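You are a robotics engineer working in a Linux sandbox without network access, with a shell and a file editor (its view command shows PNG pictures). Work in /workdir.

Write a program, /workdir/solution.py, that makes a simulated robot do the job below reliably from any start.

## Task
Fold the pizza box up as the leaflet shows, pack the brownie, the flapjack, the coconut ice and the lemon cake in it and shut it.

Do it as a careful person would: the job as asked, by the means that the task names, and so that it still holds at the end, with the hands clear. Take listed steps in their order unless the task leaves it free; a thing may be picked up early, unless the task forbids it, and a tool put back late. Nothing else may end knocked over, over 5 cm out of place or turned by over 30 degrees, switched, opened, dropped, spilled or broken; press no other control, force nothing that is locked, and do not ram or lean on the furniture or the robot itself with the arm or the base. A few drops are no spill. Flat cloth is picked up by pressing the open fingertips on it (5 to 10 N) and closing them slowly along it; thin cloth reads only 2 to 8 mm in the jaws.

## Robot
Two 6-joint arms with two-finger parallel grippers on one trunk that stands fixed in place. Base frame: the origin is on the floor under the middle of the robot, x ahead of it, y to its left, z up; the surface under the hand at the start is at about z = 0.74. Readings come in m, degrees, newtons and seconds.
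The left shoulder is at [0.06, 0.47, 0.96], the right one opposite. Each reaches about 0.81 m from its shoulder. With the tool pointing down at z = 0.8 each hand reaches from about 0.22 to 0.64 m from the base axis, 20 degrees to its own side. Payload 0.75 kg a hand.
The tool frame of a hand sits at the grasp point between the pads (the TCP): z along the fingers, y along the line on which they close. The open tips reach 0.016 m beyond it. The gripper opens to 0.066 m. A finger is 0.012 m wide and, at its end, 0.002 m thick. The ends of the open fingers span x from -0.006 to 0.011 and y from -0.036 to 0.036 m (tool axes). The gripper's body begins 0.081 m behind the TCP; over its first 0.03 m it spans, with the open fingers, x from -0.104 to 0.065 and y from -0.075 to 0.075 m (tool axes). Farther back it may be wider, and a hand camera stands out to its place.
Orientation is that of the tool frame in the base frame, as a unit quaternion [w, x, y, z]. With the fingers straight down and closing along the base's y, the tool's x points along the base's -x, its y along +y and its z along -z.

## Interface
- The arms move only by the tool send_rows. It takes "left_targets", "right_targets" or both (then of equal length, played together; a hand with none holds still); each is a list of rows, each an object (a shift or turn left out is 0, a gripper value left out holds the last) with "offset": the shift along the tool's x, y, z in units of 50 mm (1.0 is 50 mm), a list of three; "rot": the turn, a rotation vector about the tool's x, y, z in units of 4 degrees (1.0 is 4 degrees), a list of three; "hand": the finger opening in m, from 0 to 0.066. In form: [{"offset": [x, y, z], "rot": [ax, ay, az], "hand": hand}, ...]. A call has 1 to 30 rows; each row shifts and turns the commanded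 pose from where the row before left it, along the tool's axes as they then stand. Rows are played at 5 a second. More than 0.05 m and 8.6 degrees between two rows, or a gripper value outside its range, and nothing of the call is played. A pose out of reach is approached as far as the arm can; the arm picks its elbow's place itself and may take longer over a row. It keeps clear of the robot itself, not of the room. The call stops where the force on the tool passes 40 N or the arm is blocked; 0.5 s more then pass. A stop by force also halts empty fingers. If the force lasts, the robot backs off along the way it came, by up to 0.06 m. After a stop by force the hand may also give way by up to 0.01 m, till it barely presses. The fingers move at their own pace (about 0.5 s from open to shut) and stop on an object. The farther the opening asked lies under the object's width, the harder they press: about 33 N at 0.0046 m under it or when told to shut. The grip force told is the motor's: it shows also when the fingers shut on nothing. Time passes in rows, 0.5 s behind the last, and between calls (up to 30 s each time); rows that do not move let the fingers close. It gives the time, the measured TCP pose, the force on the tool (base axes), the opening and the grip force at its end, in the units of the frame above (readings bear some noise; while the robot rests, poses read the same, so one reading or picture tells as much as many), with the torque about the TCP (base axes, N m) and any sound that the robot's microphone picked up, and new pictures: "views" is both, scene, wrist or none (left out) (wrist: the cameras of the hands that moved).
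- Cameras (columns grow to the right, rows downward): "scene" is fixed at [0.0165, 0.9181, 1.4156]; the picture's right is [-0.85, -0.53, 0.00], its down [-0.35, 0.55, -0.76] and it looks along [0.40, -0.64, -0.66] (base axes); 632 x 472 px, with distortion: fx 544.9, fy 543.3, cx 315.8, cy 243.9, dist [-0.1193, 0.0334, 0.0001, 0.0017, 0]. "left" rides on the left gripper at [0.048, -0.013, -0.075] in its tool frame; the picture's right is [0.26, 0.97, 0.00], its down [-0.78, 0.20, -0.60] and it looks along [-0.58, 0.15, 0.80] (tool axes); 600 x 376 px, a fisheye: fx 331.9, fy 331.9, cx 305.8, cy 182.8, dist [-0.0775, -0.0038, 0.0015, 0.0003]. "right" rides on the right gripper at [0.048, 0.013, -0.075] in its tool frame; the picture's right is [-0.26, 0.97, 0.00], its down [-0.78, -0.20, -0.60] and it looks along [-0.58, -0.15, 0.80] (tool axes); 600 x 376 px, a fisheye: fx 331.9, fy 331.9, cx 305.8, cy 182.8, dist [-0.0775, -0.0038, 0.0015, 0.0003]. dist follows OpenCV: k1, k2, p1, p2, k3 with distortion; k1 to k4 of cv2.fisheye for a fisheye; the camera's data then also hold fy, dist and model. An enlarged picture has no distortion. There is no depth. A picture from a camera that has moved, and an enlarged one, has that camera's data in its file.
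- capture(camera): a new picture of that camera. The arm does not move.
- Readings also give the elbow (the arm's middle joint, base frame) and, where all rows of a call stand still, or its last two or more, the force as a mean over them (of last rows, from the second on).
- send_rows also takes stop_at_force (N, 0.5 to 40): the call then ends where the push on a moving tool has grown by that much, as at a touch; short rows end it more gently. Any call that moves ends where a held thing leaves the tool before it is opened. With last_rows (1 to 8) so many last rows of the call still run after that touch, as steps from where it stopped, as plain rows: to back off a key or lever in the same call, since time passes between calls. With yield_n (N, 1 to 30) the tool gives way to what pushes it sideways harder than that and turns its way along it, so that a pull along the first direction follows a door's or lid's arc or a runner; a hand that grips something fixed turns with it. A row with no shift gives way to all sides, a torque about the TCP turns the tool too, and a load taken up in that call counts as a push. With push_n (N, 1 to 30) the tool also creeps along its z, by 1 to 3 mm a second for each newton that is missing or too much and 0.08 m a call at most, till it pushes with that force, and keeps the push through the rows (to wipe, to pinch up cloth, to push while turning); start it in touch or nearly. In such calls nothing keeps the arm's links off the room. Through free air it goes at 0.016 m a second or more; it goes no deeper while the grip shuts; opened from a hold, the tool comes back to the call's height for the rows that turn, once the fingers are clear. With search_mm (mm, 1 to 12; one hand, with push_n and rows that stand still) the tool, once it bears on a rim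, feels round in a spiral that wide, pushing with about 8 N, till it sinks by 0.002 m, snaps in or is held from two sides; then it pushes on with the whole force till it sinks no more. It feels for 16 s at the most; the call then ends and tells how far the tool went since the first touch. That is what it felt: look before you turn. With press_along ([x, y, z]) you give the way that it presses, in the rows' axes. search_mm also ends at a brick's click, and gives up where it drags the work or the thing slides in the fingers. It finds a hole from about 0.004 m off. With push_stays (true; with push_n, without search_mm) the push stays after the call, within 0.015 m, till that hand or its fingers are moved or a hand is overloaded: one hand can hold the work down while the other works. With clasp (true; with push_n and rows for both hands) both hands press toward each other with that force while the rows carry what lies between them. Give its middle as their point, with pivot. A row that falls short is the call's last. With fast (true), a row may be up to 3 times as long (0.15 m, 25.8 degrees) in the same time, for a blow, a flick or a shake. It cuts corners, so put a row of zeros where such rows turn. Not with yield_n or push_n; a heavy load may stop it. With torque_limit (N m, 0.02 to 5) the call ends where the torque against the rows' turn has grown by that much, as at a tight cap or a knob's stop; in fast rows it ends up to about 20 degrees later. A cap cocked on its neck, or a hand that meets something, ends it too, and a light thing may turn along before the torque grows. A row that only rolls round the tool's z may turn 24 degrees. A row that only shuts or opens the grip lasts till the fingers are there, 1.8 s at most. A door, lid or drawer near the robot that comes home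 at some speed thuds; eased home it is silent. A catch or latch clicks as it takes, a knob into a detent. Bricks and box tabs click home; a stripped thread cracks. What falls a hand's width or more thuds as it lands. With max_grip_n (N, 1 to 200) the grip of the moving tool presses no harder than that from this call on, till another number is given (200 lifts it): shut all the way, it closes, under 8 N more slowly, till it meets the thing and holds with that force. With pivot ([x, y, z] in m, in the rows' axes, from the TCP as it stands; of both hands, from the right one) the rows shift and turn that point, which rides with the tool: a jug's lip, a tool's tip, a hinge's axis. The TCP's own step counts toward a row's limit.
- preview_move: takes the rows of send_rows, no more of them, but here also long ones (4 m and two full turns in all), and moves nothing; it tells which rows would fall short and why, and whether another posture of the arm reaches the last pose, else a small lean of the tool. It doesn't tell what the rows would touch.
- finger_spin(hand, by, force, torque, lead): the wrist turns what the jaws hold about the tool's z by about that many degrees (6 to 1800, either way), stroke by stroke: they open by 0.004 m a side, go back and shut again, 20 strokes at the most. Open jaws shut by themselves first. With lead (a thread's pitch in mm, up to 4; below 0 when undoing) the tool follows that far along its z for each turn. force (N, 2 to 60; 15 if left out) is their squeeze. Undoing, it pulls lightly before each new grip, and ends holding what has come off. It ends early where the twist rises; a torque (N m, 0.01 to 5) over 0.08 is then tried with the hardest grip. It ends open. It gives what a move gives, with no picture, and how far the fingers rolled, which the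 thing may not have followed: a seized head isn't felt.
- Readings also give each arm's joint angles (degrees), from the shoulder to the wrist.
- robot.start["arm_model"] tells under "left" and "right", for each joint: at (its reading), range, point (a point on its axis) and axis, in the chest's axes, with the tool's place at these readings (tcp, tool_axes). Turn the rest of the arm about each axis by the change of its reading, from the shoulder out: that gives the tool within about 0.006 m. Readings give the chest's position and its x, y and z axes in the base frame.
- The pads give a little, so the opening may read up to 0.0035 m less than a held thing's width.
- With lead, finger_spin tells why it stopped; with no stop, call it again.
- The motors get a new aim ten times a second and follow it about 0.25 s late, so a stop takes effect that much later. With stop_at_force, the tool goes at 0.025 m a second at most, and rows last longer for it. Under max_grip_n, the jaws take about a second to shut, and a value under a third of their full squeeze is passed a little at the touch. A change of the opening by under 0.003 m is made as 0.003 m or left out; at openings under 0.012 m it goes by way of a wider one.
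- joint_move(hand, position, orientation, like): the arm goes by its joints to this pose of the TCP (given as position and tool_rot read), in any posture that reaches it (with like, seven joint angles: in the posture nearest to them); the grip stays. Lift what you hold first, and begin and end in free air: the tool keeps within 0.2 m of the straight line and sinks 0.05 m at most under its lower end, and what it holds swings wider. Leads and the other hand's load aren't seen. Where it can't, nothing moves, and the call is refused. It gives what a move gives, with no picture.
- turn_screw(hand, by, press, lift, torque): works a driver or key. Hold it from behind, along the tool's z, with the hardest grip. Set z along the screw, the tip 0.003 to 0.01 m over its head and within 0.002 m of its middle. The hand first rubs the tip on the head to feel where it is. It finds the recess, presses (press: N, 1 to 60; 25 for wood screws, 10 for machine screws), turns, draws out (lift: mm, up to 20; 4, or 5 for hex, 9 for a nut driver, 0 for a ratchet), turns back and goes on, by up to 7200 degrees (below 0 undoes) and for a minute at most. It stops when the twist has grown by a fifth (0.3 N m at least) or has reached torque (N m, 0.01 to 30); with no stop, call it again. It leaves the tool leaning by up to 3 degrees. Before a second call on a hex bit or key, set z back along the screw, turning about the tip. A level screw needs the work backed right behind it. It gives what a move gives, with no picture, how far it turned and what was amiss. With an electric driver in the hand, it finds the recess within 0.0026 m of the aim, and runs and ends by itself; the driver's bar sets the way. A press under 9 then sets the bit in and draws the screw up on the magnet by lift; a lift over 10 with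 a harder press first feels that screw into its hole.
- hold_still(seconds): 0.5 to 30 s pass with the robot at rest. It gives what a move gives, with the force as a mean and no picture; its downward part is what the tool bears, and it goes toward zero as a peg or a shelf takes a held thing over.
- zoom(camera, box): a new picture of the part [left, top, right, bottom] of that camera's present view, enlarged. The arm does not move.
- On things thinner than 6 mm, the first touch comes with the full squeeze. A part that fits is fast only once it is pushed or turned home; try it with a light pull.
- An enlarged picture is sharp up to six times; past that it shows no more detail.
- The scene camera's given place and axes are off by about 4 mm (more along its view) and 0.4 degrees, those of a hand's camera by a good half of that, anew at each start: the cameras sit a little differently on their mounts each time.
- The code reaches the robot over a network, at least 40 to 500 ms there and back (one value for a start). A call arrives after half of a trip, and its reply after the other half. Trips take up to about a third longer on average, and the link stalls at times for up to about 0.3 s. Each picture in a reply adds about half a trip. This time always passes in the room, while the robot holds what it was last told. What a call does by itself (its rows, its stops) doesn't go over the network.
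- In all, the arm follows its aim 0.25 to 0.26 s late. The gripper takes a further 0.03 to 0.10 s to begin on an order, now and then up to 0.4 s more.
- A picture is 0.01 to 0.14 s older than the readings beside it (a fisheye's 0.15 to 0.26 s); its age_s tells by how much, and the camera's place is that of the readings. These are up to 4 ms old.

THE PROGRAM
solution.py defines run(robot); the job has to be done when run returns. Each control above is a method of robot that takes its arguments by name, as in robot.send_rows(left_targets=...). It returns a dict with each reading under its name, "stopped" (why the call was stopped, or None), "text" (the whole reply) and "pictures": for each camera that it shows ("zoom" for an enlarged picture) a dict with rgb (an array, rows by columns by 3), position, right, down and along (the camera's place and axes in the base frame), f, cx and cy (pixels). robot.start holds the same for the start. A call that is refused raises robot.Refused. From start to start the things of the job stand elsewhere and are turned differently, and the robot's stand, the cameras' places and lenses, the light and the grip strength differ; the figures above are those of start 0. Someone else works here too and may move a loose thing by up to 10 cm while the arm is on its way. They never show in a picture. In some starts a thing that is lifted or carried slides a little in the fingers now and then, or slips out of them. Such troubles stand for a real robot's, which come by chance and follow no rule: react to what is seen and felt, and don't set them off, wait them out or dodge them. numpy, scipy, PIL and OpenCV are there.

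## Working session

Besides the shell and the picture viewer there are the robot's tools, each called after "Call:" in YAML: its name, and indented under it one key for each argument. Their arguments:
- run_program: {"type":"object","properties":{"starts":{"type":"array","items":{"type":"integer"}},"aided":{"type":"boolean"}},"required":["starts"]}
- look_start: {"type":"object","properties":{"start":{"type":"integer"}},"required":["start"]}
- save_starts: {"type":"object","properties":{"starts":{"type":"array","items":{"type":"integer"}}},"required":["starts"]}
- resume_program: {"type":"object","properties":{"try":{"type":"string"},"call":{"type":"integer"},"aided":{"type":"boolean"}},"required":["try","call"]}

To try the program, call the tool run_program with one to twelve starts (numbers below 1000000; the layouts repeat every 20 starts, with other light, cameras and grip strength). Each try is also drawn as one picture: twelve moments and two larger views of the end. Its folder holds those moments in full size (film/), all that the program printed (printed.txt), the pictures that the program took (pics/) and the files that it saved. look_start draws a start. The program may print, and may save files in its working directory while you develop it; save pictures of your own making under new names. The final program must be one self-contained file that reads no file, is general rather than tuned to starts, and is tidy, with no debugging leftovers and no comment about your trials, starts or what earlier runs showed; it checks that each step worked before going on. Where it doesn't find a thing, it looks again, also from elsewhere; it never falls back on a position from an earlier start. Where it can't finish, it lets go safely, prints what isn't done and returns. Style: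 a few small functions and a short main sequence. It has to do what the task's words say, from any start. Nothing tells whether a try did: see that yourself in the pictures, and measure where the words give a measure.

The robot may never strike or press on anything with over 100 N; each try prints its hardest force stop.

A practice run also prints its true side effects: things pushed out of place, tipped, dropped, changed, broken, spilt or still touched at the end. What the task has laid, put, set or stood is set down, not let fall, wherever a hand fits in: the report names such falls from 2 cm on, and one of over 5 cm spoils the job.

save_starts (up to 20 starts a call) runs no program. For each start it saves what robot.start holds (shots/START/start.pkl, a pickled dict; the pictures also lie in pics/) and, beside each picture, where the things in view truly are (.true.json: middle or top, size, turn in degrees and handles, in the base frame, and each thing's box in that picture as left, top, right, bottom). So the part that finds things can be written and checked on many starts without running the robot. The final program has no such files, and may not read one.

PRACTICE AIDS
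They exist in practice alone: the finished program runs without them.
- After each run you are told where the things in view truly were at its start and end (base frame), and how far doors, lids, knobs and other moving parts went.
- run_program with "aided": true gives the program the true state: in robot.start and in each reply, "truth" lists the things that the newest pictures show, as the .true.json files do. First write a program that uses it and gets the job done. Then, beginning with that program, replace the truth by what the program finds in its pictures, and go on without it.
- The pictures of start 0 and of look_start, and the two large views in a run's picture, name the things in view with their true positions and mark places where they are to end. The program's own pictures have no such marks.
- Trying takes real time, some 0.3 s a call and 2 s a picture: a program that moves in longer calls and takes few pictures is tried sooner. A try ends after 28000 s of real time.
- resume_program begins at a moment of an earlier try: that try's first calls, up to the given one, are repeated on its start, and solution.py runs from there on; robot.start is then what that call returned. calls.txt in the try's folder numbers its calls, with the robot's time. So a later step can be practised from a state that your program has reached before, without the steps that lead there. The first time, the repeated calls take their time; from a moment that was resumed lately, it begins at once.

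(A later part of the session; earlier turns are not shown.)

View /workdir/tmp/a.png

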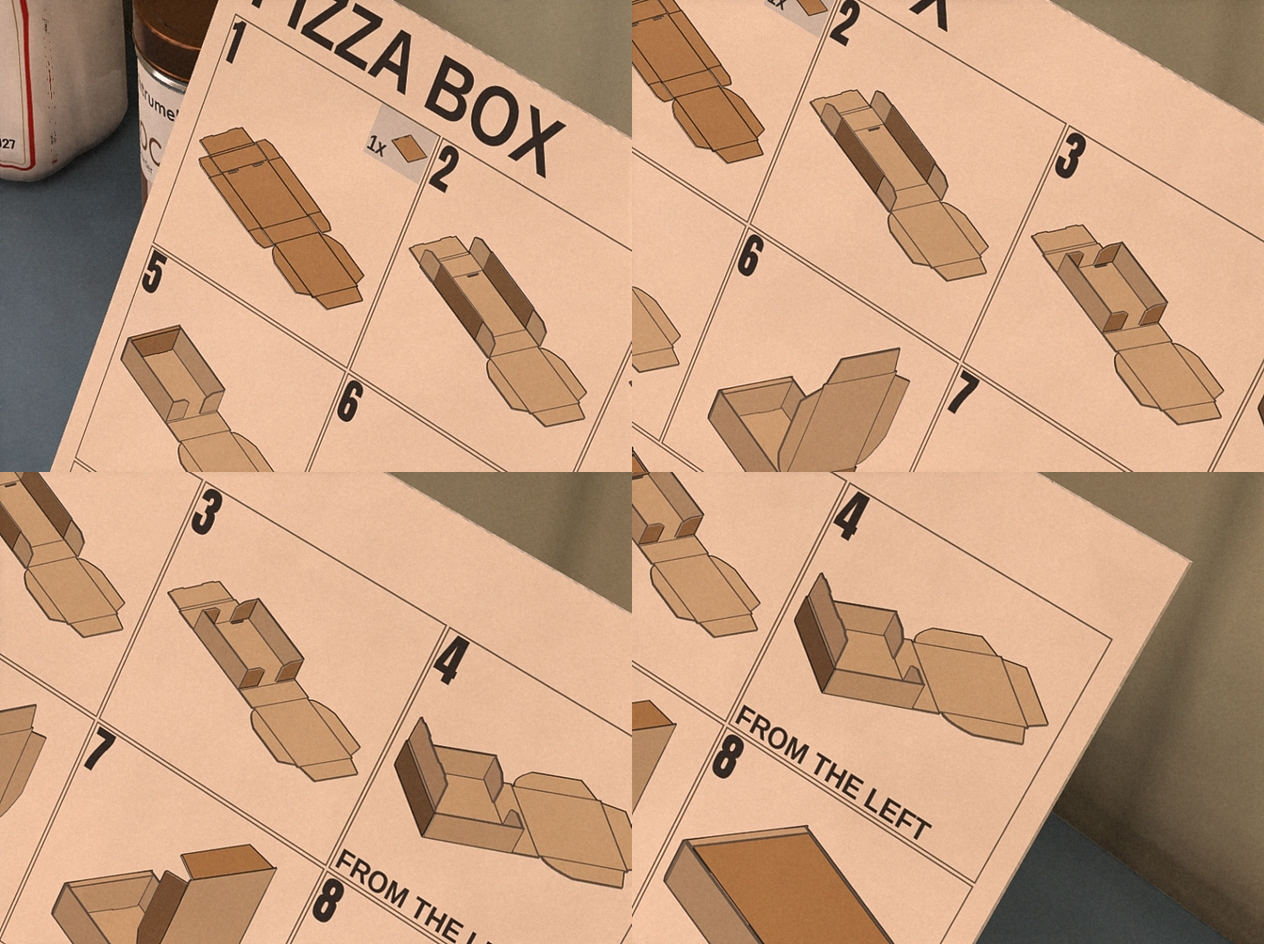

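View /workdir/tmp/b.png

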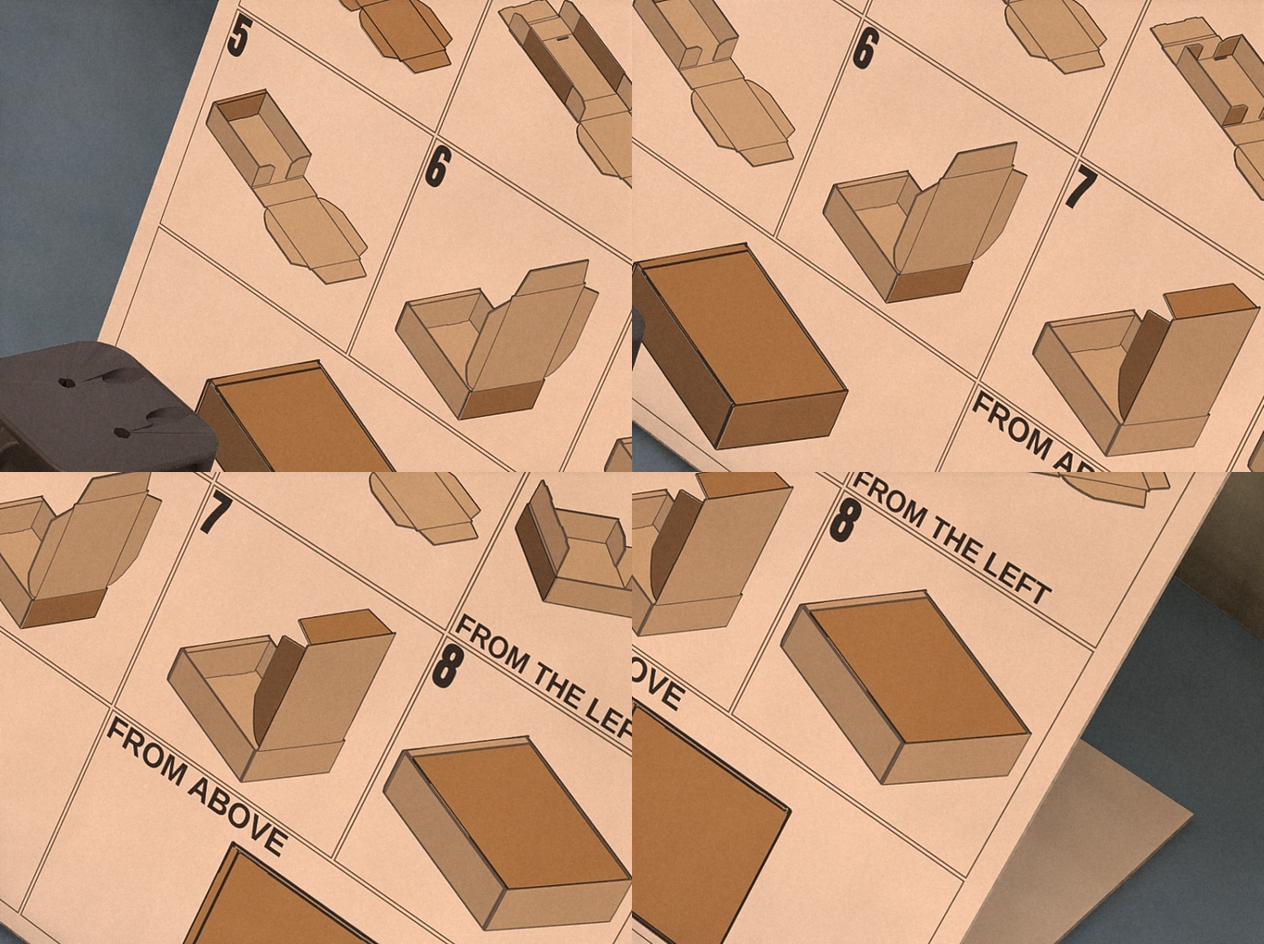

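```bash
cd /workdir
python3 -c "
import json,numpy as np,pickle
acc={}
for s in range(20):
    T={}
    for c in ['scene','left','right']:
        for x in json.load(open(f'shots/{s}/pics/000_{c}.true.json'))['things']: T[x['name']]=x
    b=T['pizza box'];a=np.radians(b['yaw']);R=np.array([[np.cos(a),-np.sin(a)],[np.sin(a),np.cos(a)]])
    for n,x in T.items():
        if n.startswith('pizza box '):
            for k in ['centre','pivot','top']:
                if k in x: acc.setdefault((n,k),[]).append(R.T@(np.array(x[k][:2])-b['centre'][:2]))
            if 'handles' in x: acc.setdefault((n,'handle'),[]).append(R.T@(np.array(x['handles'][0][:2])-b['centre'][:2]))
for k,v in acc.items(): print(k,len(v),np.round(np.mean(v,0)*1000,1))
"
cat > solution.py <<'EOF'
import numpy as np, cv2, pickle
def run(robot):
    p=robot.start['pictures']['scene']
    T={x['name']:x for x in robot.start['truth']} if isinstance(robot.start['truth'],list) else None
    print(type(robot.start['truth']), robot.start['truth'])
    out=[]
    for l in range(130,460,80):
        for t in range(120,400,60):
            r=robot.zoom(camera='scene',box=[l,t,l+120,t+90])
            out.append(r['pictures']['zoom'])
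    pickle.dump(out,open('zooms.pkl','wb'))
EOF
python3 -c "
import pickle,numpy as np,cv2
ims=[]
for s in range(12,20):
    d=pickle.load(open(f'shots/{s}/start.pkl','rb'))
    im=d['pictures']['scene']['rgb'][:,:,::-1].copy()
    cv2.putText(im,str(s),(10,30),0,1,(0,0,255),2)
    ims.append(cv2.resize(im,None,fx=.75,fy=.75))
cv2.imwrite(f'tmp/m12.png',np.vstack([np.hstack(ims[:4]),np.hstack(ims[4:])]))
"
```

```text
('pizza box inside', 'top') 20 [-0.1  1.7]
('pizza box inner wall', 'centre') 19 [   0.  -174.6]
('pizza box inner wall', 'pivot') 19 [-1.000e-01 -1.493e+02]
('pizza box inner wall', 'handle') 19 [ 1.000e-01 -1.917e+02]
('pizza box front wall', 'centre') 19 [   0.  -117.3]
('pizza box front wall', 'pivot') 19 [ -0.1 -91.6]
('pizza box wall top', 'centre') 20 [-1.000e-01 -1.461e+02]
('pizza box wall top', 'pivot') 20 [   0.  -142.6]
('pizza box left front ear', 'centre') 16 [-112.2 -117.6]
('pizza box left front ear', 'pivot') 16 [-112.8  -88.2]
('pizza box left front ear', 'handle') 16 [-101.8 -140.3]
('pizza box left side', 'centre') 18 [-1.122e+02  1.000e-01]
('pizza box left side', 'pivot') 18 [-86.6   0. ]
('pizza box right front ear', 'centre') 18 [ 112.1 -117.3]
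('pizza box right front ear', 'pivot') 18 [112.6 -88.2]
('pizza box right front ear', 'handle') 18 [ 107.7 -140.2]
('pizza box right side', 'centre') 19 [112.2   0. ]
('pizza box right side', 'pivot') 19 [86.5  0.2]
('pizza box back wall', 'centre') 19 [ -0.2 117.2]
('pizza box back wall', 'pivot') 19 [-0.1 91.6]
('pizza box left back ear', 'centre') 15 [-112.1  116.6]
('pizza box left back ear', 'pivot') 15 [-112.9   88.3]
('pizza box left back ear', 'handle') 15 [-101.8  138.6]
('pizza box right back ear', 'centre') 9 [111.6 117.1]
('pizza box right back ear', 'pivot') 9 [112.4  88.4]
('pizza box right back ear', 'handle') 9 [107.2 139.1]
('pizza box right lid wing', 'centre') 2 [100.5 233.7]
('pizza box right lid wing', 'pivot') 2 [ 80.7 229.9]
('pizza box right lid wing', 'handle') 2 [114.9 245.3]
('pizza box lid', 'centre') 1 [ -1.2 229.7]
('pizza box lid', 'pivot') 1 [ -0.8 143. ]
('pizza box left lid wing', 'centre') 1 [-102.4  232. ]
('pizza box left lid wing', 'pivot') 1 [-82.5 229.4]
('pizza box left lid wing', 'handle') 1 [-117.2  243.6]
```

View /workdir/tmp/m12.png

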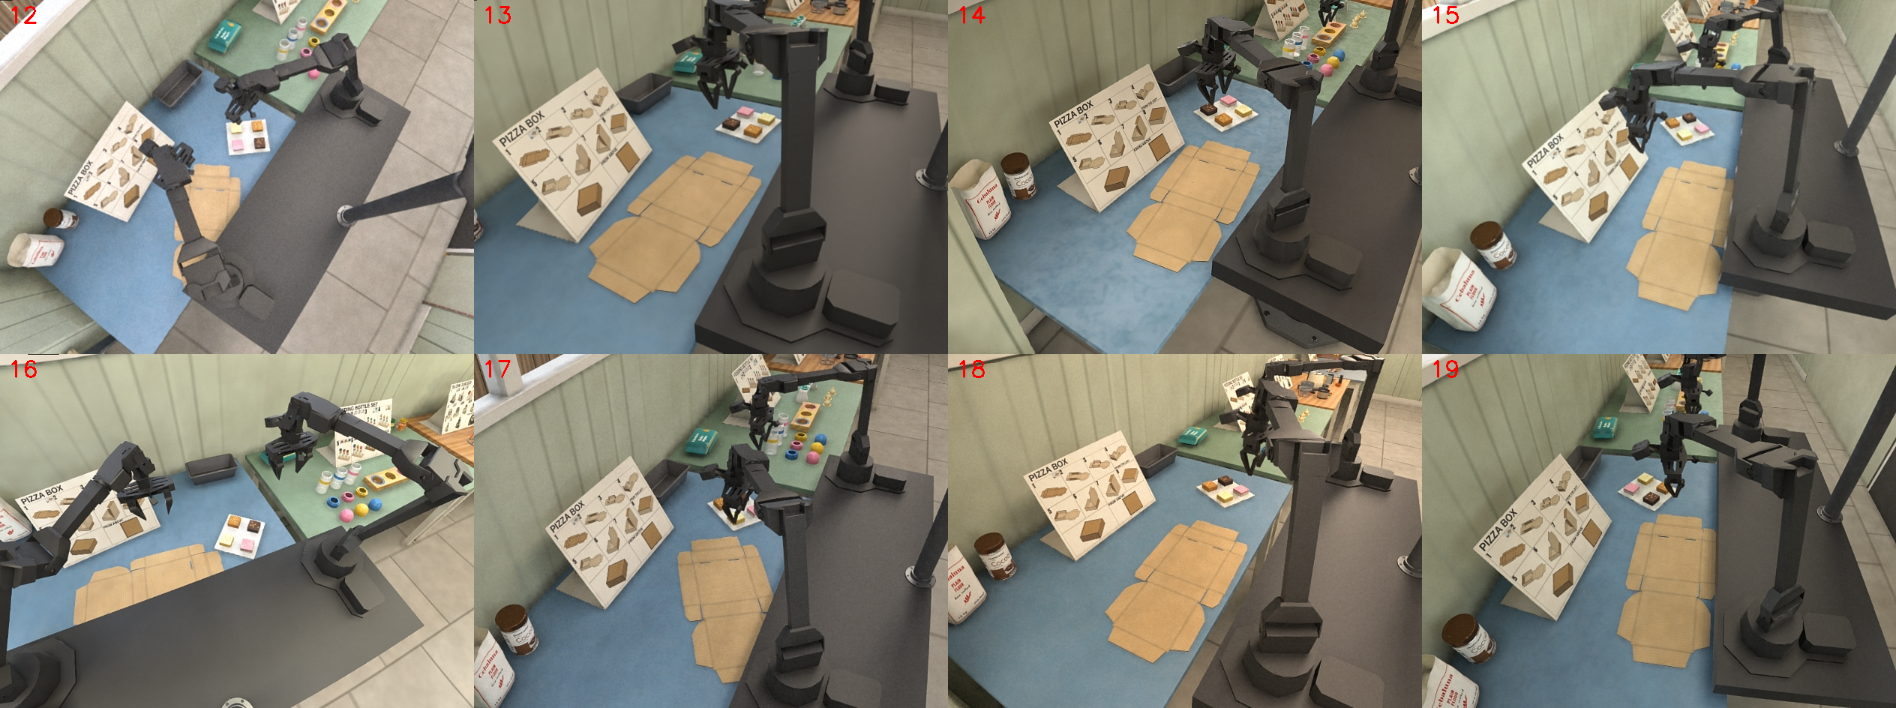

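Call:
run_program:
  starts: [0]
  aided: true

```text
start 0: the program ran to its end; ended at 4 s after 25 calls; force stops 0; side effects: none; picture: runs/003_start0/film.png
truly, at the start (base frame, m): pizza box middle [0.404, 0.283, 0.741], turned -12.0 degrees; brownie middle [0.478, -0.174, 0.759], turned -91.0 degrees; pizza box inside top [0.404, 0.285, 0.743], turned -12.0 degrees; flapjack middle [0.479, -0.088, 0.759], turned -89.0 degrees; coconut ice middle [0.378, -0.174, 0.759], turned -87.0 degrees; lemon cake middle [0.379, -0.088, 0.759], turned -90.0 degrees; square cake slab middle [0.428, -0.131, 0.744], turned -90.0 degrees; pizza box inner wall middle [0.368, 0.112, 0.741], turned to 0.0 degrees (shut 90.0, open 0.0); pizza box front wall middle [0.38, 0.168, 0.741], turned to -0.0 degrees (shut 90.0, open 0.0); pizza box wall top middle [0.374, 0.14, 0.741], turned to -0.0 degrees (shut 90.0, open 0.0); pizza box left front ear middle [0.27, 0.191, 0.741], turned to -0.0 degrees (shut 90.0, open 0.0); pizza box left side middle [0.294, 0.306, 0.741], turned to 0.0 degrees (shut 90.0, open 0.0); pizza box right front ear middle [0.49, 0.146, 0.741], turned to -0.0 degrees (shut 90.0, open 0.0); pizza box right side middle [0.514, 0.261, 0.741], turned to 0.0 degrees (shut 90.0, open 0.0); pizza box back wall middle [0.428, 0.398, 0.741], turned to -0.0 degrees (shut 90.0, open 0.0); pizza box left back ear middle [0.318, 0.42, 0.741], turned to 0.0 degrees (shut 90.0, open 0.0)
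truly, at the end (base frame, m): pizza box middle [0.404, 0.283, 0.741], turned -12.0 degrees; brownie middle [0.478, -0.174, 0.759], turned -91.0 degrees; pizza box inside top [0.404, 0.285, 0.743], turned -12.0 degrees; flapjack middle [0.479, -0.088, 0.759], turned -89.0 degrees; coconut ice middle [0.378, -0.174, 0.759], turned -87.0 degrees; lemon cake middle [0.379, -0.088, 0.759], turned -90.0 degrees; square cake slab middle [0.428, -0.131, 0.744], turned -90.0 degrees; pizza box inner wall middle [0.368, 0.112, 0.741], turned to 0.0 degrees (shut 90.0, open 0.0); pizza box front wall middle [0.38, 0.168, 0.741], turned to -0.0 degrees (shut 90.0, open 0.0); pizza box wall top middle [0.374, 0.14, 0.741], turned to -0.0 degrees (shut 90.0, open 0.0); pizza box left front ear middle [0.27, 0.191, 0.741], turned to -0.0 degrees (shut 90.0, open 0.0); pizza box left side middle [0.294, 0.306, 0.741], turned to 0.0 degrees (shut 90.0, open 0.0); pizza box right front ear middle [0.49, 0.146, 0.741], turned to -0.0 degrees (shut 90.0, open 0.0); pizza box right side middle [0.514, 0.261, 0.741], turned to 0.0 degrees (shut 90.0, open 0.0); pizza box back wall middle [0.428, 0.398, 0.741], turned to -0.0 degrees (shut 90.0, open 0.0); pizza box left back ear middle [0.318, 0.42, 0.741], turned to 0.0 degrees (shut 90.0, open 0.0)
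truly, parts that move: pizza box inner wall turns from 90 (shut) to 0 (open) degrees: 0 at the start, 0 to 0 on the way, 0 at the end; pizza box front wall turns from 90 (shut) to 0 (open) degrees: -0 at the start, -0 to -0 on the way, -0 at the end; pizza box wall top turns from 90 (shut) to 0 (open) degrees: -0 at the start, -0 to -0 on the way, -0 at the end; pizza box left front ear turns from 90 (shut) to 0 (open) degrees: -0 at the start, -0 to -0 on the way, -0 at the end; pizza box left side turns from 90 (shut) to 0 (open) degrees: 0 at the start, 0 to 0 on the way, 0 at the end; pizza box right front ear turns from 90 (shut) to 0 (open) degrees: -0 at the start, -0 to -0 on the way, -0 at the end; pizza box right side turns from 90 (shut) to 0 (open) degrees: 0 at the start, 0 to 0 on the way, 0 at the end; pizza box back wall turns from 90 (shut) to 0 (open) degrees: -0 at the start, -0 to -0 on the way, -0 at the end
 0, 'foot_top_z': [0.748, 0.769]}, {'name': 'pizza box inside', 'top': [0.404, 0.285, 0.743], 'size': [0.146, 0.146], 'yaw': -12.0}, {'name': 'flapjack', 'centre': [0.479, -0.088, 0.759], 'size': [0.048, 0.048, 0.022], 'yaw': -89.0, 'tilt': 0, 'foot_top_z': [0.748, 0.769]}, {'name': 'coconut ice', 'centre': [0.378, -0.174, 0.759], 'size': [0.048, 0.048, 0.022], 'yaw': -87.0, 'tilt': 0, 'foot_top_z': [0.748, 0.769]}, {'name': 'lemon cake', 'centre': [0.379, -0.088, 0.759], 'size': [0.048, 0.048, 0.022], 'yaw': -90.0, 'tilt': 0, 'foot_top_z': [0.748, 0.769]}, {'name': 'square cake slab', 'centre': [0.428, -0.131, 0.744], 'size': [0.165, 0.19, 0.008], 'yaw': -90.0, 'tilt': 0, 'foot_top_z': [0.74, 0.748]}, {'name': 'pizza box inner wall', 'centre': [0.368, 0.112, 0.741], 'handles': [[0.365, 0.096, 0.741]], 'moves': 'turns', 'axis': [-0.98, 0.2, 0.0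], 'pivot': [0.374, 0.137, 0.741], 'now': 0.0, 'shut_open': [90.0, 0.0]}, {'name': 'pizza box front wall', 'centre': [0.38, 0.168, 0.741], 'moves': 'turns', 'axis': [-0.98, 0.2, 0.0], 'pivot': [0.385, 0.194, 0.741], 'now': -0.0, 'shut_open': [90.0, 0.0]}, {'name': 'pizza box wall top', 'centre': [0.374, 0.14, 0.741], 'moves': 'turns', 'axis': [-0.98, 0.2, 0.0], 'pivot': [0.375, 0.144, 0.741], 'now': -0.0, 'shut_open': [90.0, 0.0]}, {'name': 'pizza box left front ear', 'centre': [0.27, 0.191, 0.741], 'handles': [[0.276, 0.167, 0.741]], 'moves': 'turns', 'axis': [-0.98, 0.2, 0.0], 'pivot': [0.276, 0.22, 0.741], 'now': -0.0, 'shut_open': [90.0, 0.0]}, {'name': 'pizza box left side', 'centre': [0.294, 0.306, 0.741], 'moves': 'turns', 'axis': [0.2, 0.98, 0.0], 'pivot': [0.319, 0.301, 0.741], 'now': 0.0, 'shut_open': [90.0, 0.0]}, {'name': 'pizza box right front ear', 'centre': [0.49, 0.146, 0.741], 'handles': [[0.481, 0.124, 0.741]], 'moves': 'turns', 'axis': [-0.98, 0.2, 0.0], 'pivot': [0.496, 0.174, 0.741], 'now': -0.0, 'shut_open': [90.0, 0.0]}, {'name': 'pizza box right side', 'centre': [0.514, 0.261, 0.741], 'moves': 'turns', 'axis': [-0.2, -0.98, 0.0], 'pivot': [0.489, 0.266, 0.741], 'now': 0.0, 'shut_open': [90.0, 0.0]}, {'name': 'pizza box back wall', 'centre': [0.428, 0.398, 0.741], 'moves': 'turns', 'axis': [0.98, -0.2, 0.0], 'pivot': [0.422, 0.373, 0.741], 'now': -0.0, 'shut_open': [90.0, 0.0]}, {'name': 'pizza box left back ear', 'centre': [0.318, 0.42, 0.741], 'handles': [[0.332, 0.44, 0.741]], 'moves': 'turns', 'axis': [0.98, -0.2, 0.0], 'pivot': [0.311, 0.393, 0.741], 'now': 0.0, 'shut_open': [90.0, 0.0]}]
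```

```bash
cd /workdir; cat > tmp/mosaic.py <<'EOF'
import pickle,numpy as np,cv2
Z=pickle.load(open('runs/003_start0/zooms.pkl','rb'))
a=np.radians(-11.6);c=np.array([0.404,0.283])
S=3000
us=np.arange(-0.16,0.16,1/S);vs=np.arange(-0.23,0.39,1/S)
V,U=np.meshgrid(vs,us)
P=np.stack([c[0]+np.cos(a)*U-np.sin(a)*V,c[1]+np.sin(a)*U+np.cos(a)*V,np.full_like(U,0.743)],-1)
acc=np.zeros(U.shape+(3,));w=np.zeros(U.shape)
for p in Z:
    d=P-p['position'];z=d@p['along']
    x=(d@p['right'])/z*p['f']+p['cx'];y=(d@p['down'])/z*p.get('fy',p['f'])+p['cy']
    im=cv2.remap(p['rgb'],x.astype('f4'),y.astype('f4'),cv2.INTER_LINEAR)
    ww=np.clip(np.minimum(np.minimum(x,631-x),np.minimum(y,471-y)),0,None)**3
    acc+=im*ww[...,None];w+=ww
im=(acc/np.maximum(w,1e-9)[...,None]).astype('u1')[:,:,::-1].copy()
cv2.imwrite('tmp/mosaic.png',im)
for u in range(-150,160,50):
    y=int((u/1000+0.16)*S);cv2.line(im,(0,y),(15,y),(0,0,255),1);cv2.putText(im,str(u),(18,y+4),0,.5,(0,0,255))
for v in range(-200,390,50):
    x=int((v/1000+0.23)*S);cv2.line(im,(x,0),(x,15),(0,0,255),1);cv2.putText(im,str(v),(x-10,30),0,.5,(0,0,255))
cv2.imwrite('tmp/a.png',im)
print(Z[0].keys())
EOF
python3 tmp/mosaic.py
```

```text
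dict_keys(['position', 'right', 'down', 'along', 'f', 'cx', 'cy', 'age_s', 'rgb'])
```

View /workdir/tmp/a.png

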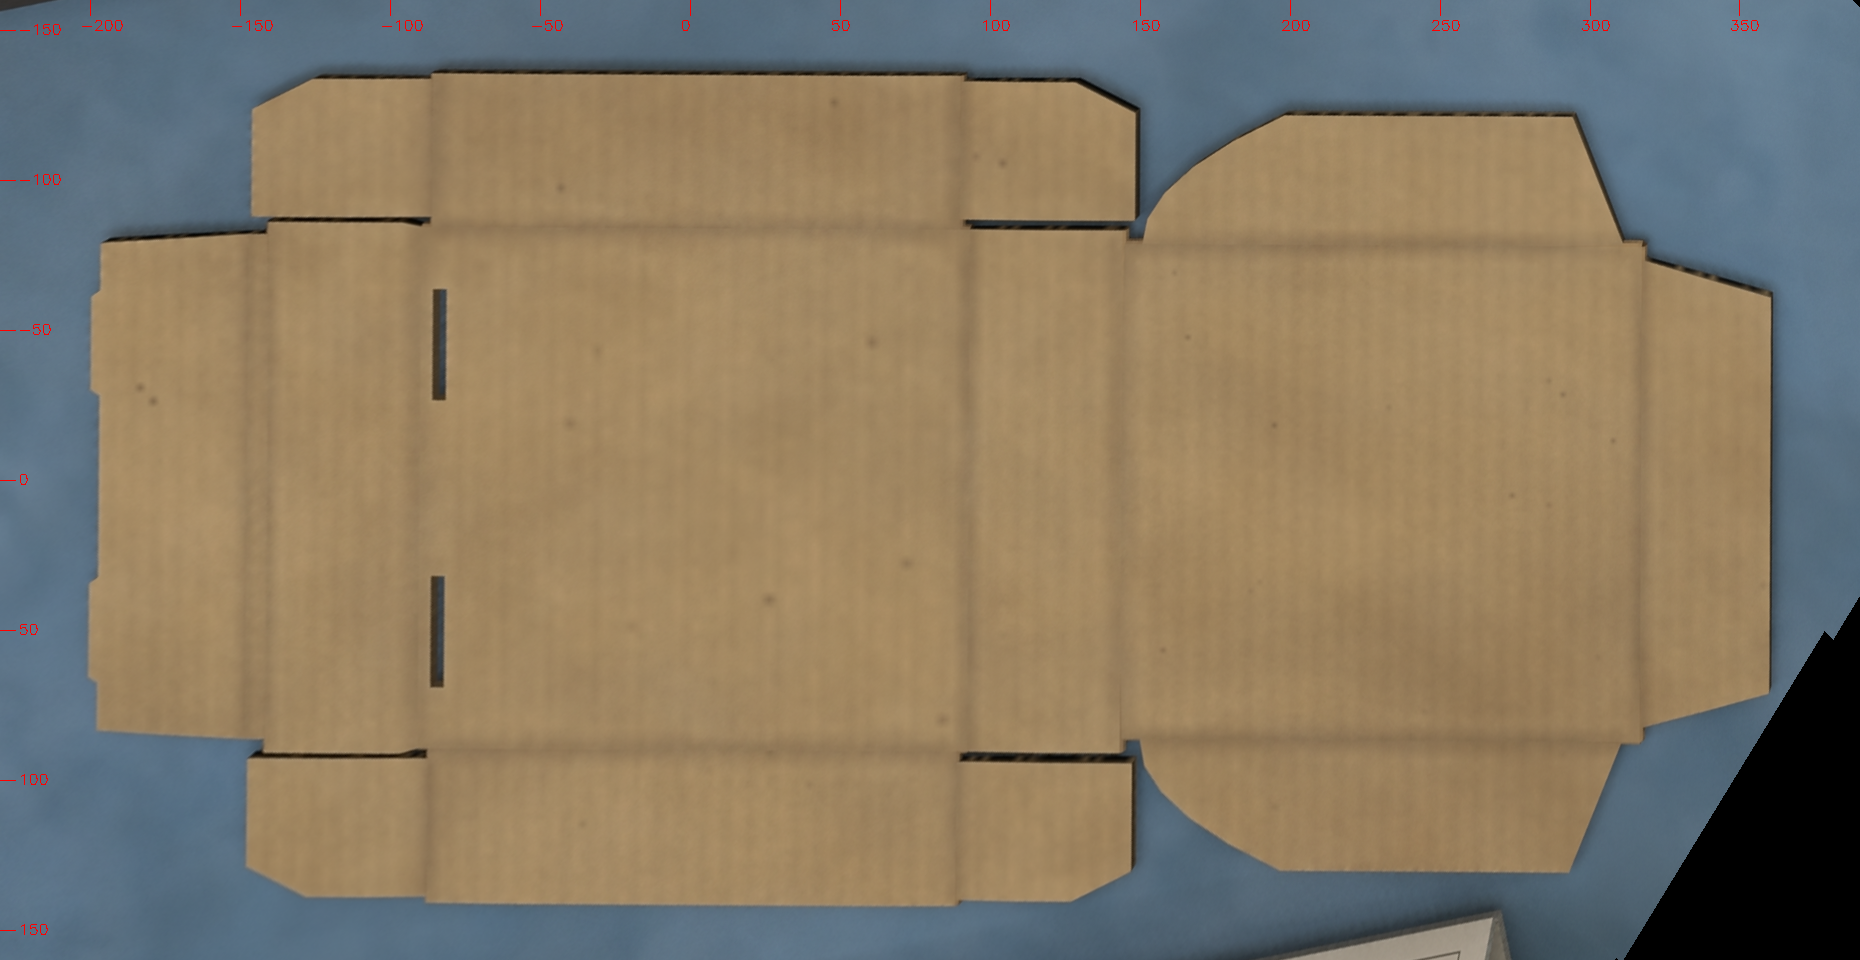

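```bash
cd /workdir
cat > solution.py <<'EOF'
import numpy as np, cv2, pickle, time
from scipy.spatial.transform import Rotation as Rot
def q2R(q): return Rot.from_quat([q[1],q[2],q[3],q[0]]).as_matrix()
class Arm:
    def __init__(s,robot,side):
        s.r=robot;s.side=side;s.last=robot.start
        s.p=np.array(robot.start[side+'_position']);s.R=q2R(robot.start[side+'_tool_rot'])
    def rows(s,p,R,step=0.03,ang=6,hand=None):
        rv=Rot.from_matrix(s.R.T@R).as_rotvec()
        n=int(max(1,np.ceil(np.linalg.norm(p-s.p)/step),np.ceil(np.degrees(np.linalg.norm(rv))/ang)))
        d=(p-s.p)/n;out=[]
        for i in range(n):
            row={'offset':list(s.R.T@d/0.05),'rot':list(np.degrees(rv/n)/4)}
            if hand is not None: row['hand']=hand
            out.append(row);s.R=s.R@Rot.from_rotvec(rv/n).as_matrix()
        s.p=np.array(p,float);return out
    def go(s,p,R=None,step=0.03,hand=None,**k):
        R=s.R if R is None else R
        r=s.r.send_rows(**{s.side+'_targets':s.rows(np.array(p,float),R,step,hand=hand)},**k);s.last=r
        s.show(r);return r
    def show(s,r):
        e=np.array(r[s.side+'_position'])-s.p
        a=np.degrees(Rot.from_matrix(q2R(r[s.side+'_tool_rot'])@s.R.T).as_rotvec())
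        print(s.side[0],r['t'],'cmd',np.round(s.p*1000),'err',np.round(e*1000,1),np.round(a,1),'F',r[s.side+'_ft_force'],'M',r[s.side+'_moment'],r[s.side+'_opening'],r['stopped'])
DOWN=np.diag([-1.,1,-1])
def run(robot):
    L=Arm(robot,'left')
    r=L.go([0.39,0.19,0.9],DOWN,views='both');print(r['text']);print(r.keys())
    pickle.dump(r,open('a.pkl','wb'))
    for i in range(2): L.go(L.p)
    L.go([0.39,0.19,0.8],DOWN,views='both')
    for z in [0.785,0.78,0.775,0.77,0.765,0.76,0.755,0.75,0.745,0.74,0.735,0.73]:
        r=L.go([0.39,0.19,z],hand=0.0)
    print([ (t['name'],t['centre']) for t in r['truth'] if t['name']=='pizza box'])
    for y in [0.185,0.18,0.17,0.16,0.15]:
        r=L.go([0.39,y,0.74])
        print([ (t['name'],t['centre'],t['yaw']) for t in r['truth'] if t['name']=='pizza box'])
    r=L.go([0.39,0.15,0.8],views='both')
    r=L.go([0.39,0.15,0.72],stop_at_force=5);print(r['text'])
    L.go(L.p);L.go(L.p+[0,0,0.05])
EOF
```

```text
(no output)
```

Call:
run_program:
  starts: [18]
  aided: true

```text
start 18: the program ran to its end; ended at 26 s after 25 calls; force stops 1, the hardest at 42 N; side effects: none; picture: runs/004_start18/film.png
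truly, at the start (base frame, m): pizza box middle [0.392, 0.191, 0.741], turned 3.0 degrees; brownie middle [0.499, -0.299, 0.759], turned -117.0 degrees; pizza box inside top [0.392, 0.192, 0.743], turned 3.0 degrees; flapjack middle [0.537, -0.222, 0.759], turned -115.0 degrees; coconut ice middle [0.409, -0.255, 0.759], turned -113.0 degrees; lemon cake middle [0.448, -0.178, 0.759], turned -116.0 degrees; pizza box left front ear middle [0.285, 0.068, 0.741], turned to -0.0 degrees (shut 90.0, open 0.0); square cake slab middle [0.473, -0.238, 0.744], turned -116.0 degrees; pizza box front wall middle [0.397, 0.074, 0.741], turned to -0.0 degrees (shut 90.0, open 0.0); pizza box wall top middle [0.398, 0.045, 0.741], turned to -0.0 degrees (shut 90.0, open 0.0); pizza box left side middle [0.28, 0.186, 0.741], turned to 0.0 degrees (shut 90.0, open 0.0); pizza box inner wall middle [0.399, 0.016, 0.741], turned to 0.0 degrees (shut 90.0, open 0.0); pizza box right front ear middle [0.509, 0.078, 0.741], turned to -0.0 degrees (shut 90.0, open 0.0); pizza box left back ear middle [0.275, 0.302, 0.741], turned to 0.0 degrees (shut 90.0, open 0.0); pizza box right side middle [0.504, 0.196, 0.741], turned to 0.0 degrees (shut 90.0, open 0.0); pizza box back wall middle [0.386, 0.308, 0.741], turned to -0.0 degrees (shut 90.0, open 0.0)
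truly, at the end (base frame, m): pizza box middle [0.394, 0.189, 0.741], turned 3.0 degrees; brownie middle [0.499, -0.299, 0.759], turned -117.0 degrees; pizza box inside top [0.394, 0.191, 0.743], turned 3.0 degrees; flapjack middle [0.537, -0.222, 0.759], turned -115.0 degrees; coconut ice middle [0.409, -0.255, 0.759], turned -113.0 degrees; lemon cake middle [0.448, -0.178, 0.759], turned -116.0 degrees; pizza box front wall middle [0.399, 0.072, 0.742], turned to 0.0 degrees (shut 90.0, open 0.0); pizza box wall top middle [0.401, 0.043, 0.742], turned to -0.0 degrees (shut 90.0, open 0.0); pizza box left side middle [0.282, 0.184, 0.742], turned to 0.1 degrees (shut 90.0, open 0.0); pizza box right side middle [0.506, 0.194, 0.742], turned to 0.0 degrees (shut 90.0, open 0.0); pizza box inner wall middle [0.402, 0.015, 0.742], turned to -0.0 degrees (shut 90.0, open 0.0); pizza box left front ear middle [0.288, 0.067, 0.742], turned to 0.0 degrees (shut 90.0, open 0.0); pizza box right front ear middle [0.511, 0.077, 0.742], turned to 0.0 degrees (shut 90.0, open 0.0); pizza box back wall middle [0.389, 0.306, 0.741], turned to 0.0 degrees (shut 90.0, open 0.0); pizza box left back ear middle [0.277, 0.301, 0.742], turned to 0.1 degrees (shut 90.0, open 0.0); pizza box right back ear middle [0.501, 0.311, 0.742], turned to 0.0 degrees (shut 90.0, open 0.0)
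truly, parts that move: pizza box left front ear turns from 90 (shut) to 0 (open) degrees: -0 at the start, -0 to -0 on the way, 0 at the end; pizza box front wall turns from 90 (shut) to 0 (open) degrees: -0 at the start, -0 to -0 on the way, 0 at the end; pizza box wall top turns from 90 (shut) to 0 (open) degrees: -0 at the start, -0 to -0 on the way, -0 at the end; pizza box left side turns from 90 (shut) to 0 (open) degrees: 0 at the start, 0 to 0.1 on the way, 0.1 at the end; pizza box inner wall turns from 90 (shut) to 0 (open) degrees: 0 at the start, 0 to 0 on the way, -0 at the end; pizza box right front ear turns from 90 (shut) to 0 (open) degrees: -0 at the start, -0 to -0 on the way, 0 at the end; pizza box left back ear turns from 90 (shut) to 0 (open) degrees: 0 at the start, 0 to 0.1 on the way, 0.1 at the end; pizza box right side turns from 90 (shut) to 0 (open) degrees: 0 at the start, 0 to 0 on the way, 0 at the end
from after the stop); the commanded pose is now the measured one
[('pizza box', [0.394, 0.189, 0.741])]
l 15.8 cmd [390. 185. 740.] err [-1.3  0.1 21.6] [-0.   0.2 -0.1] F [-0.6, 0.7, -2.1] M [-0.05, -0.04, -0.04] 0.0 None
[('pizza box', [0.394, 0.189, 0.741], 3.0)]
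l 16.6 cmd [390. 180. 740.] err [ 0.5 -1.3 25.3] [-0.3 -0.2 -0.2] F [0.2, 0.7, -1.1] M [-0.04, -0.04, -0.02] 0.0 None
[('pizza box', [0.394, 0.189, 0.741], 3.0)]
l 17.4 cmd [390. 170. 740.] err [ 2.1 -2.  31.9] [-0.8 -0.7 -0.2] F [-2.1, 1.5, -0.2] M [-0.04, -0.02, -0.07] 0.0 None
[('pizza box', [0.394, 0.189, 0.741], 3.0)]
l 18.2 cmd [390. 160. 740.] err [ 1.8 -3.6 33.2] [-0.9 -0.8 -0.2] F [-2.7, 2.2, 1.1] M [-0.01, 0.03, -0.02] 0.0 None
[('pizza box', [0.394, 0.189, 0.741], 3.0)]
l 19.0 cmd [390. 150. 740.] err [ 2.3 -2.7 32.8] [-0.8 -0.8 -0.2] F [-1.6, 2.5, 1.6] M [-0.01, 0.0, -0.05] 0.0 None
[('pizza box', [0.394, 0.189, 0.741], 3.0)]
l 20.1 cmd [390. 150. 800.] err [-1.3 -0.6 19.8] [ 0.1  0.2 -0.2] F [0.0, 1.2, -1.9] M [-0.04, 0.01, -0.04] 0.0 None
l 24.2 cmd [390. 150. 720.] err [ 5.9 -8.  40.7] [-1.3 -1.3 -0.2] F [0.1, -0.2, 4.2] M [0.06, 0.11, -0.02] 0.0 stopped in row 3 (left hand): the force on the tool changed by as much as was asked; the commanded pose now lies on the row's line, as far along as the tool got
t: 24.2
left_position: [0.3959, 0.142, 0.7607]
left_tool_rot: [0.011, 0.002, 1.0, -0.011]
left_ft_force: [0.1, -0.2, 4.2]
left_moment: [0.06, 0.11, -0.02]
left_opening: 0.0
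left_gripper_force: 0.1
left_joint angles: [44.3, 39.1, 0.0, 91.5, 0.1, 47.7, 44.0]
left_elbow: [0.2279, 0.3059, 1.1551]
right_position: [0.3784, -0.3203, 1.0218]
right_tool_rot: [-0.01, -0.002, 1.0, -0.004]
right_ft_force: [0.1, -0.6, 0.3]
right_moment: [-0.02, 0.03, 0.02]
right_opening: 0.0661
right_gripper_force: 0.1
right_joint angles: [25.2, -0.2, 0.0, 97.6, 0.1, 83.8, 24.9]
right_elbow: [0.1129, -0.445, 1.26]
left joints allow a turn about the tool's z of: [220.0, -130.0]
chest position: [-0.0003, -0.0001, 0.9601]
chest axes: [[1.0, 0.0, 0.0001], [0.0, 1.0, 0.0], [-0.0001, 0.0, 1.0]]
stops so far: 1, the hardest at 42 N
stopped in row 3 (left hand): the force on the tool changed by as much as was asked; the commanded pose now lies on the row's line, as far along as the tool got
l 25.0 cmd [390. 150. 720.] err [ 5.9 -8.  40.8] [-1.3 -1.3 -0.2] F [0.3, 0.4, 1.5] M [0.05, 0.07, -0.03] 0.0 None
l 26.0 cmd [390. 150. 770.] err [ 1.9 -4.1 31.6] [-0.5 -0.5 -0.2] F [0.2, -0.1, -1.9] M [0.0, -0.04, 0.0] 0.0 None
```

```bash
cd /workdir; cat runs/004*/printed.txt
```

```text
l 2.2 cmd [390. 190. 900.] err [ 0.5 -4.5  4.4] [-0.7 -0.3  0.1] F [0.7, -1.0, 0.5] M [0.05, 0.02, 0.05] 0.0661 None
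t: 2.2
left_position: [0.3905, 0.1855, 0.9044]
left_tool_rot: [0.003, -0.001, 1.0, -0.006]
left_ft_force: [0.7, -1.0, 0.5]
left_moment: [0.05, 0.02, 0.05]
left_opening: 0.0661
left_gripper_force: 0.1
left_joint angles: [40.6, 19.8, 0.0, 93.2, 0.4, 66.3, 40.5]
left_elbow: [0.1801, 0.367, 1.2219]
right_position: [0.3781, -0.3205, 1.0218]
right_tool_rot: [-0.01, -0.002, 1.0, -0.004]
right_ft_force: [0.0, -0.3, -0.1]
right_moment: [-0.02, -0.01, -0.01]
right_opening: 0.0661
right_gripper_force: 0.0
right_joint angles: [25.2, -0.3, 0.0, 97.7, 0.0, 83.8, 24.9]
right_elbow: [0.1129, -0.445, 1.26]
left joints allow a turn about the tool's z of: [210.0, -130.0]
chest position: [0.0001, -0.0001, 0.96]
chest axes: [[1.0, 0.0, 0.0], [0.0, 1.0, 0.0], [0.0, 0.0, 1.0]]
dict_keys(['stopped', 'text', 't', 'left_position', 'left_tool_rot', 'left_ft_force', 'left_moment', 'left_opening', 'left_gripper_force', 'left_joint angles', 'left_elbow', 'right_position', 'right_tool_rot', 'right_ft_force', 'right_moment', 'right_opening', 'right_gripper_force', 'right_joint angles', 'right_elbow', "left joints allow a turn about the tool's z of", 'chest position', 'chest axes', 'truth', 'pictures'])
l 3.0 cmd [390. 190. 900.] err [ 0.3 -4.5  3.6] [-0.7 -0.3  0. ] F [-0.2, 0.3, 0.6] M [0.03, 0.01, 0.03] 0.0661 None
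l 3.8 cmd [390. 190. 900.] err [ 0.2 -4.4  3.4] [-0.7 -0.3  0. ] F [0.3, -0.8, 1.0] M [0.03, 0.01, 0.03] 0.0661 None
l 5.3 cmd [390. 190. 800.] err [ 1.1 -6.1  4.7] [-0.7 -0.2 -0. ] F [-0.3, -0.4, 1.3] M [0.04, 0.04, -0.02] 0.0661 None
l 6.2 cmd [390. 190. 785.] err [ 1.8 -5.8  5.5] [-0.7 -0.3 -0.2] F [0.0, -0.9, 1.1] M [0.0, 0.0, -0.02] 0.0 None
l 7.0 cmd [390. 190. 780.] err [ 1.6 -5.7  5.6] [-0.7 -0.3 -0.2] F [0.2, -0.2, 0.8] M [0.02, 0.07, 0.0] 0.0 None
l 7.8 cmd [390. 190. 775.] err [ 1.4 -5.8  6.2] [-0.6 -0.3 -0.2] F [-0.3, -0.5, 1.0] M [0.03, 0.04, 0.03] 0.0 None
l 8.5 cmd [390. 190. 770.] err [ 1.7 -6.   5.8] [-0.7 -0.3 -0.2] F [1.0, 0.3, 0.8] M [0.03, 0.06, -0.03] 0.0 None
l 9.3 cmd [390. 190. 765.] err [ 1.6 -5.8  5. ] [-0.6 -0.3 -0.2] F [1.0, -0.5, 0.6] M [0.01, 0.05, -0.02] 0.0 None
l 10.1 cmd [390. 190. 760.] err [ 1.1 -5.4  4.9] [-0.6 -0.2 -0.2] F [0.4, -0.8, 1.1] M [0.01, 0.03, 0.01] 0.0 None
l 10.9 cmd [390. 190. 755.] err [ 0.7 -5.   5.5] [-0.5 -0.1 -0.2] F [-1.0, 1.6, 3.2] M [0.03, 0.06, -0.03] 0.0 None
l 11.7 cmd [390. 190. 750.] err [ 1.  -5.1 10.3] [-0.5 -0.2 -0.2] F [-3.2, 4.1, 11.5] M [0.09, 0.18, -0.04] 0.0 None
l 12.5 cmd [390. 190. 745.] err [ 1.1 -5.2 15.2] [-0.5 -0.3 -0.2] F [-6.5, 5.5, 21.3] M [0.18, 0.35, -0.06] 0.0 None
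l 13.3 cmd [390. 190. 740.] err [ 1.7 -5.6 20.1] [-0.7 -0.3 -0.2] F [-7.9, 6.8, 27.8] M [0.21, 0.42, -0.09] 0.0 None
l 14.1 cmd [390. 190. 735.] err [ 2.6 -6.1 25.2] [-0.9 -0.7 -0.2] F [-12.1, 11.4, 34.1] M [0.28, 0.53, -0.07] 0.0 None
l 15.0 cmd [390. 190. 730.] err [ 3.5 -6.6 30.8] [-0.9 -0.8 -0.2] F [0.5, 0.2, -0.1] M [0.0, 0.01, 0.0] 0.0 stopped in row 1 (left hand): the force on the tool passed its limit at 42 N (the readings are from after the stop); the commanded pose is now the measured one
[('pizza box', [0.394, 0.189, 0.741])]
l 15.8 cmd [390. 185. 740.] err [-1.3  0.1 21.6] [-0.   0.2 -0.1] F [-0.6, 0.7, -2.1] M [-0.05, -0.04, -0.04] 0.0 None
[('pizza box', [0.394, 0.189, 0.741], 3.0)]
l 16.6 cmd [390. 180. 740.] err [ 0.5 -1.3 25.3] [-0.3 -0.2 -0.2] F [0.2, 0.7, -1.1] M [-0.04, -0.04, -0.02] 0.0 None
[('pizza box', [0.394, 0.189, 0.741], 3.0)]
l 17.4 cmd [390. 170. 740.] err [ 2.1 -2.  31.9] [-0.8 -0.7 -0.2] F [-2.1, 1.5, -0.2] M [-0.04, -0.02, -0.07] 0.0 None
[('pizza box', [0.394, 0.189, 0.741], 3.0)]
l 18.2 cmd [390. 160. 740.] err [ 1.8 -3.6 33.2] [-0.9 -0.8 -0.2] F [-2.7, 2.2, 1.1] M [-0.01, 0.03, -0.02] 0.0 None
[('pizza box', [0.394, 0.189, 0.741], 3.0)]
l 19.0 cmd [390. 150. 740.] err [ 2.3 -2.7 32.8] [-0.8 -0.8 -0.2] F [-1.6, 2.5, 1.6] M [-0.01, 0.0, -0.05] 0.0 None
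[('pizza box', [0.394, 0.189, 0.741], 3.0)]
l 20.1 cmd [390. 150. 800.] err [-1.3 -0.6 19.8] [ 0.1  0.2 -0.2] F [0.0, 1.2, -1.9] M [-0.04, 0.01, -0.04] 0.0 None
l 24.2 cmd [390. 150. 720.] err [ 5.9 -8.  40.7] [-1.3 -1.3 -0.2] F [0.1, -0.2, 4.2] M [0.06, 0.11, -0.02] 0.0 stopped in row 3 (left hand): the force on the tool changed by as much as was asked; the commanded pose now lies on the row's line, as far along as the tool got
t: 24.2
left_position: [0.3959, 0.142, 0.7607]
left_tool_rot: [0.011, 0.002, 1.0, -0.011]
left_ft_force: [0.1, -0.2, 4.2]
left_moment: [0.06, 0.11, -0.02]
left_opening: 0.0
left_gripper_force: 0.1
left_joint angles: [44.3, 39.1, 0.0, 91.5, 0.1, 47.7, 44.0]
left_elbow: [0.2279, 0.3059, 1.1551]
right_position: [0.3784, -0.3203, 1.0218]
right_tool_rot: [-0.01, -0.002, 1.0, -0.004]
right_ft_force: [0.1, -0.6, 0.3]
right_moment: [-0.02, 0.03, 0.02]
right_opening: 0.0661
right_gripper_force: 0.1
right_joint angles: [25.2, -0.2, 0.0, 97.6, 0.1, 83.8, 24.9]
right_elbow: [0.1129, -0.445, 1.26]
left joints allow a turn about the tool's z of: [220.0, -130.0]
chest position: [-0.0003, -0.0001, 0.9601]
chest axes: [[1.0, 0.0, 0.0001], [0.0, 1.0, 0.0], [-0.0001, 0.0, 1.0]]
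stops so far: 1, the hardest at 42 N
stopped in row 3 (left hand): the force on the tool changed by as much as was asked; the commanded pose now lies on the row's line, as far along as the tool got
l 25.0 cmd [390. 150. 720.] err [ 5.9 -8.  40.8] [-1.3 -1.3 -0.2] F [0.3, 0.4, 1.5] M [0.05, 0.07, -0.03] 0.0 None
l 26.0 cmd [390. 150. 770.] err [ 1.9 -4.1 31.6] [-0.5 -0.5 -0.2] F [0.2, -0.1, -1.9] M [0.0, -0.04, 0.0] 0.0 None
```

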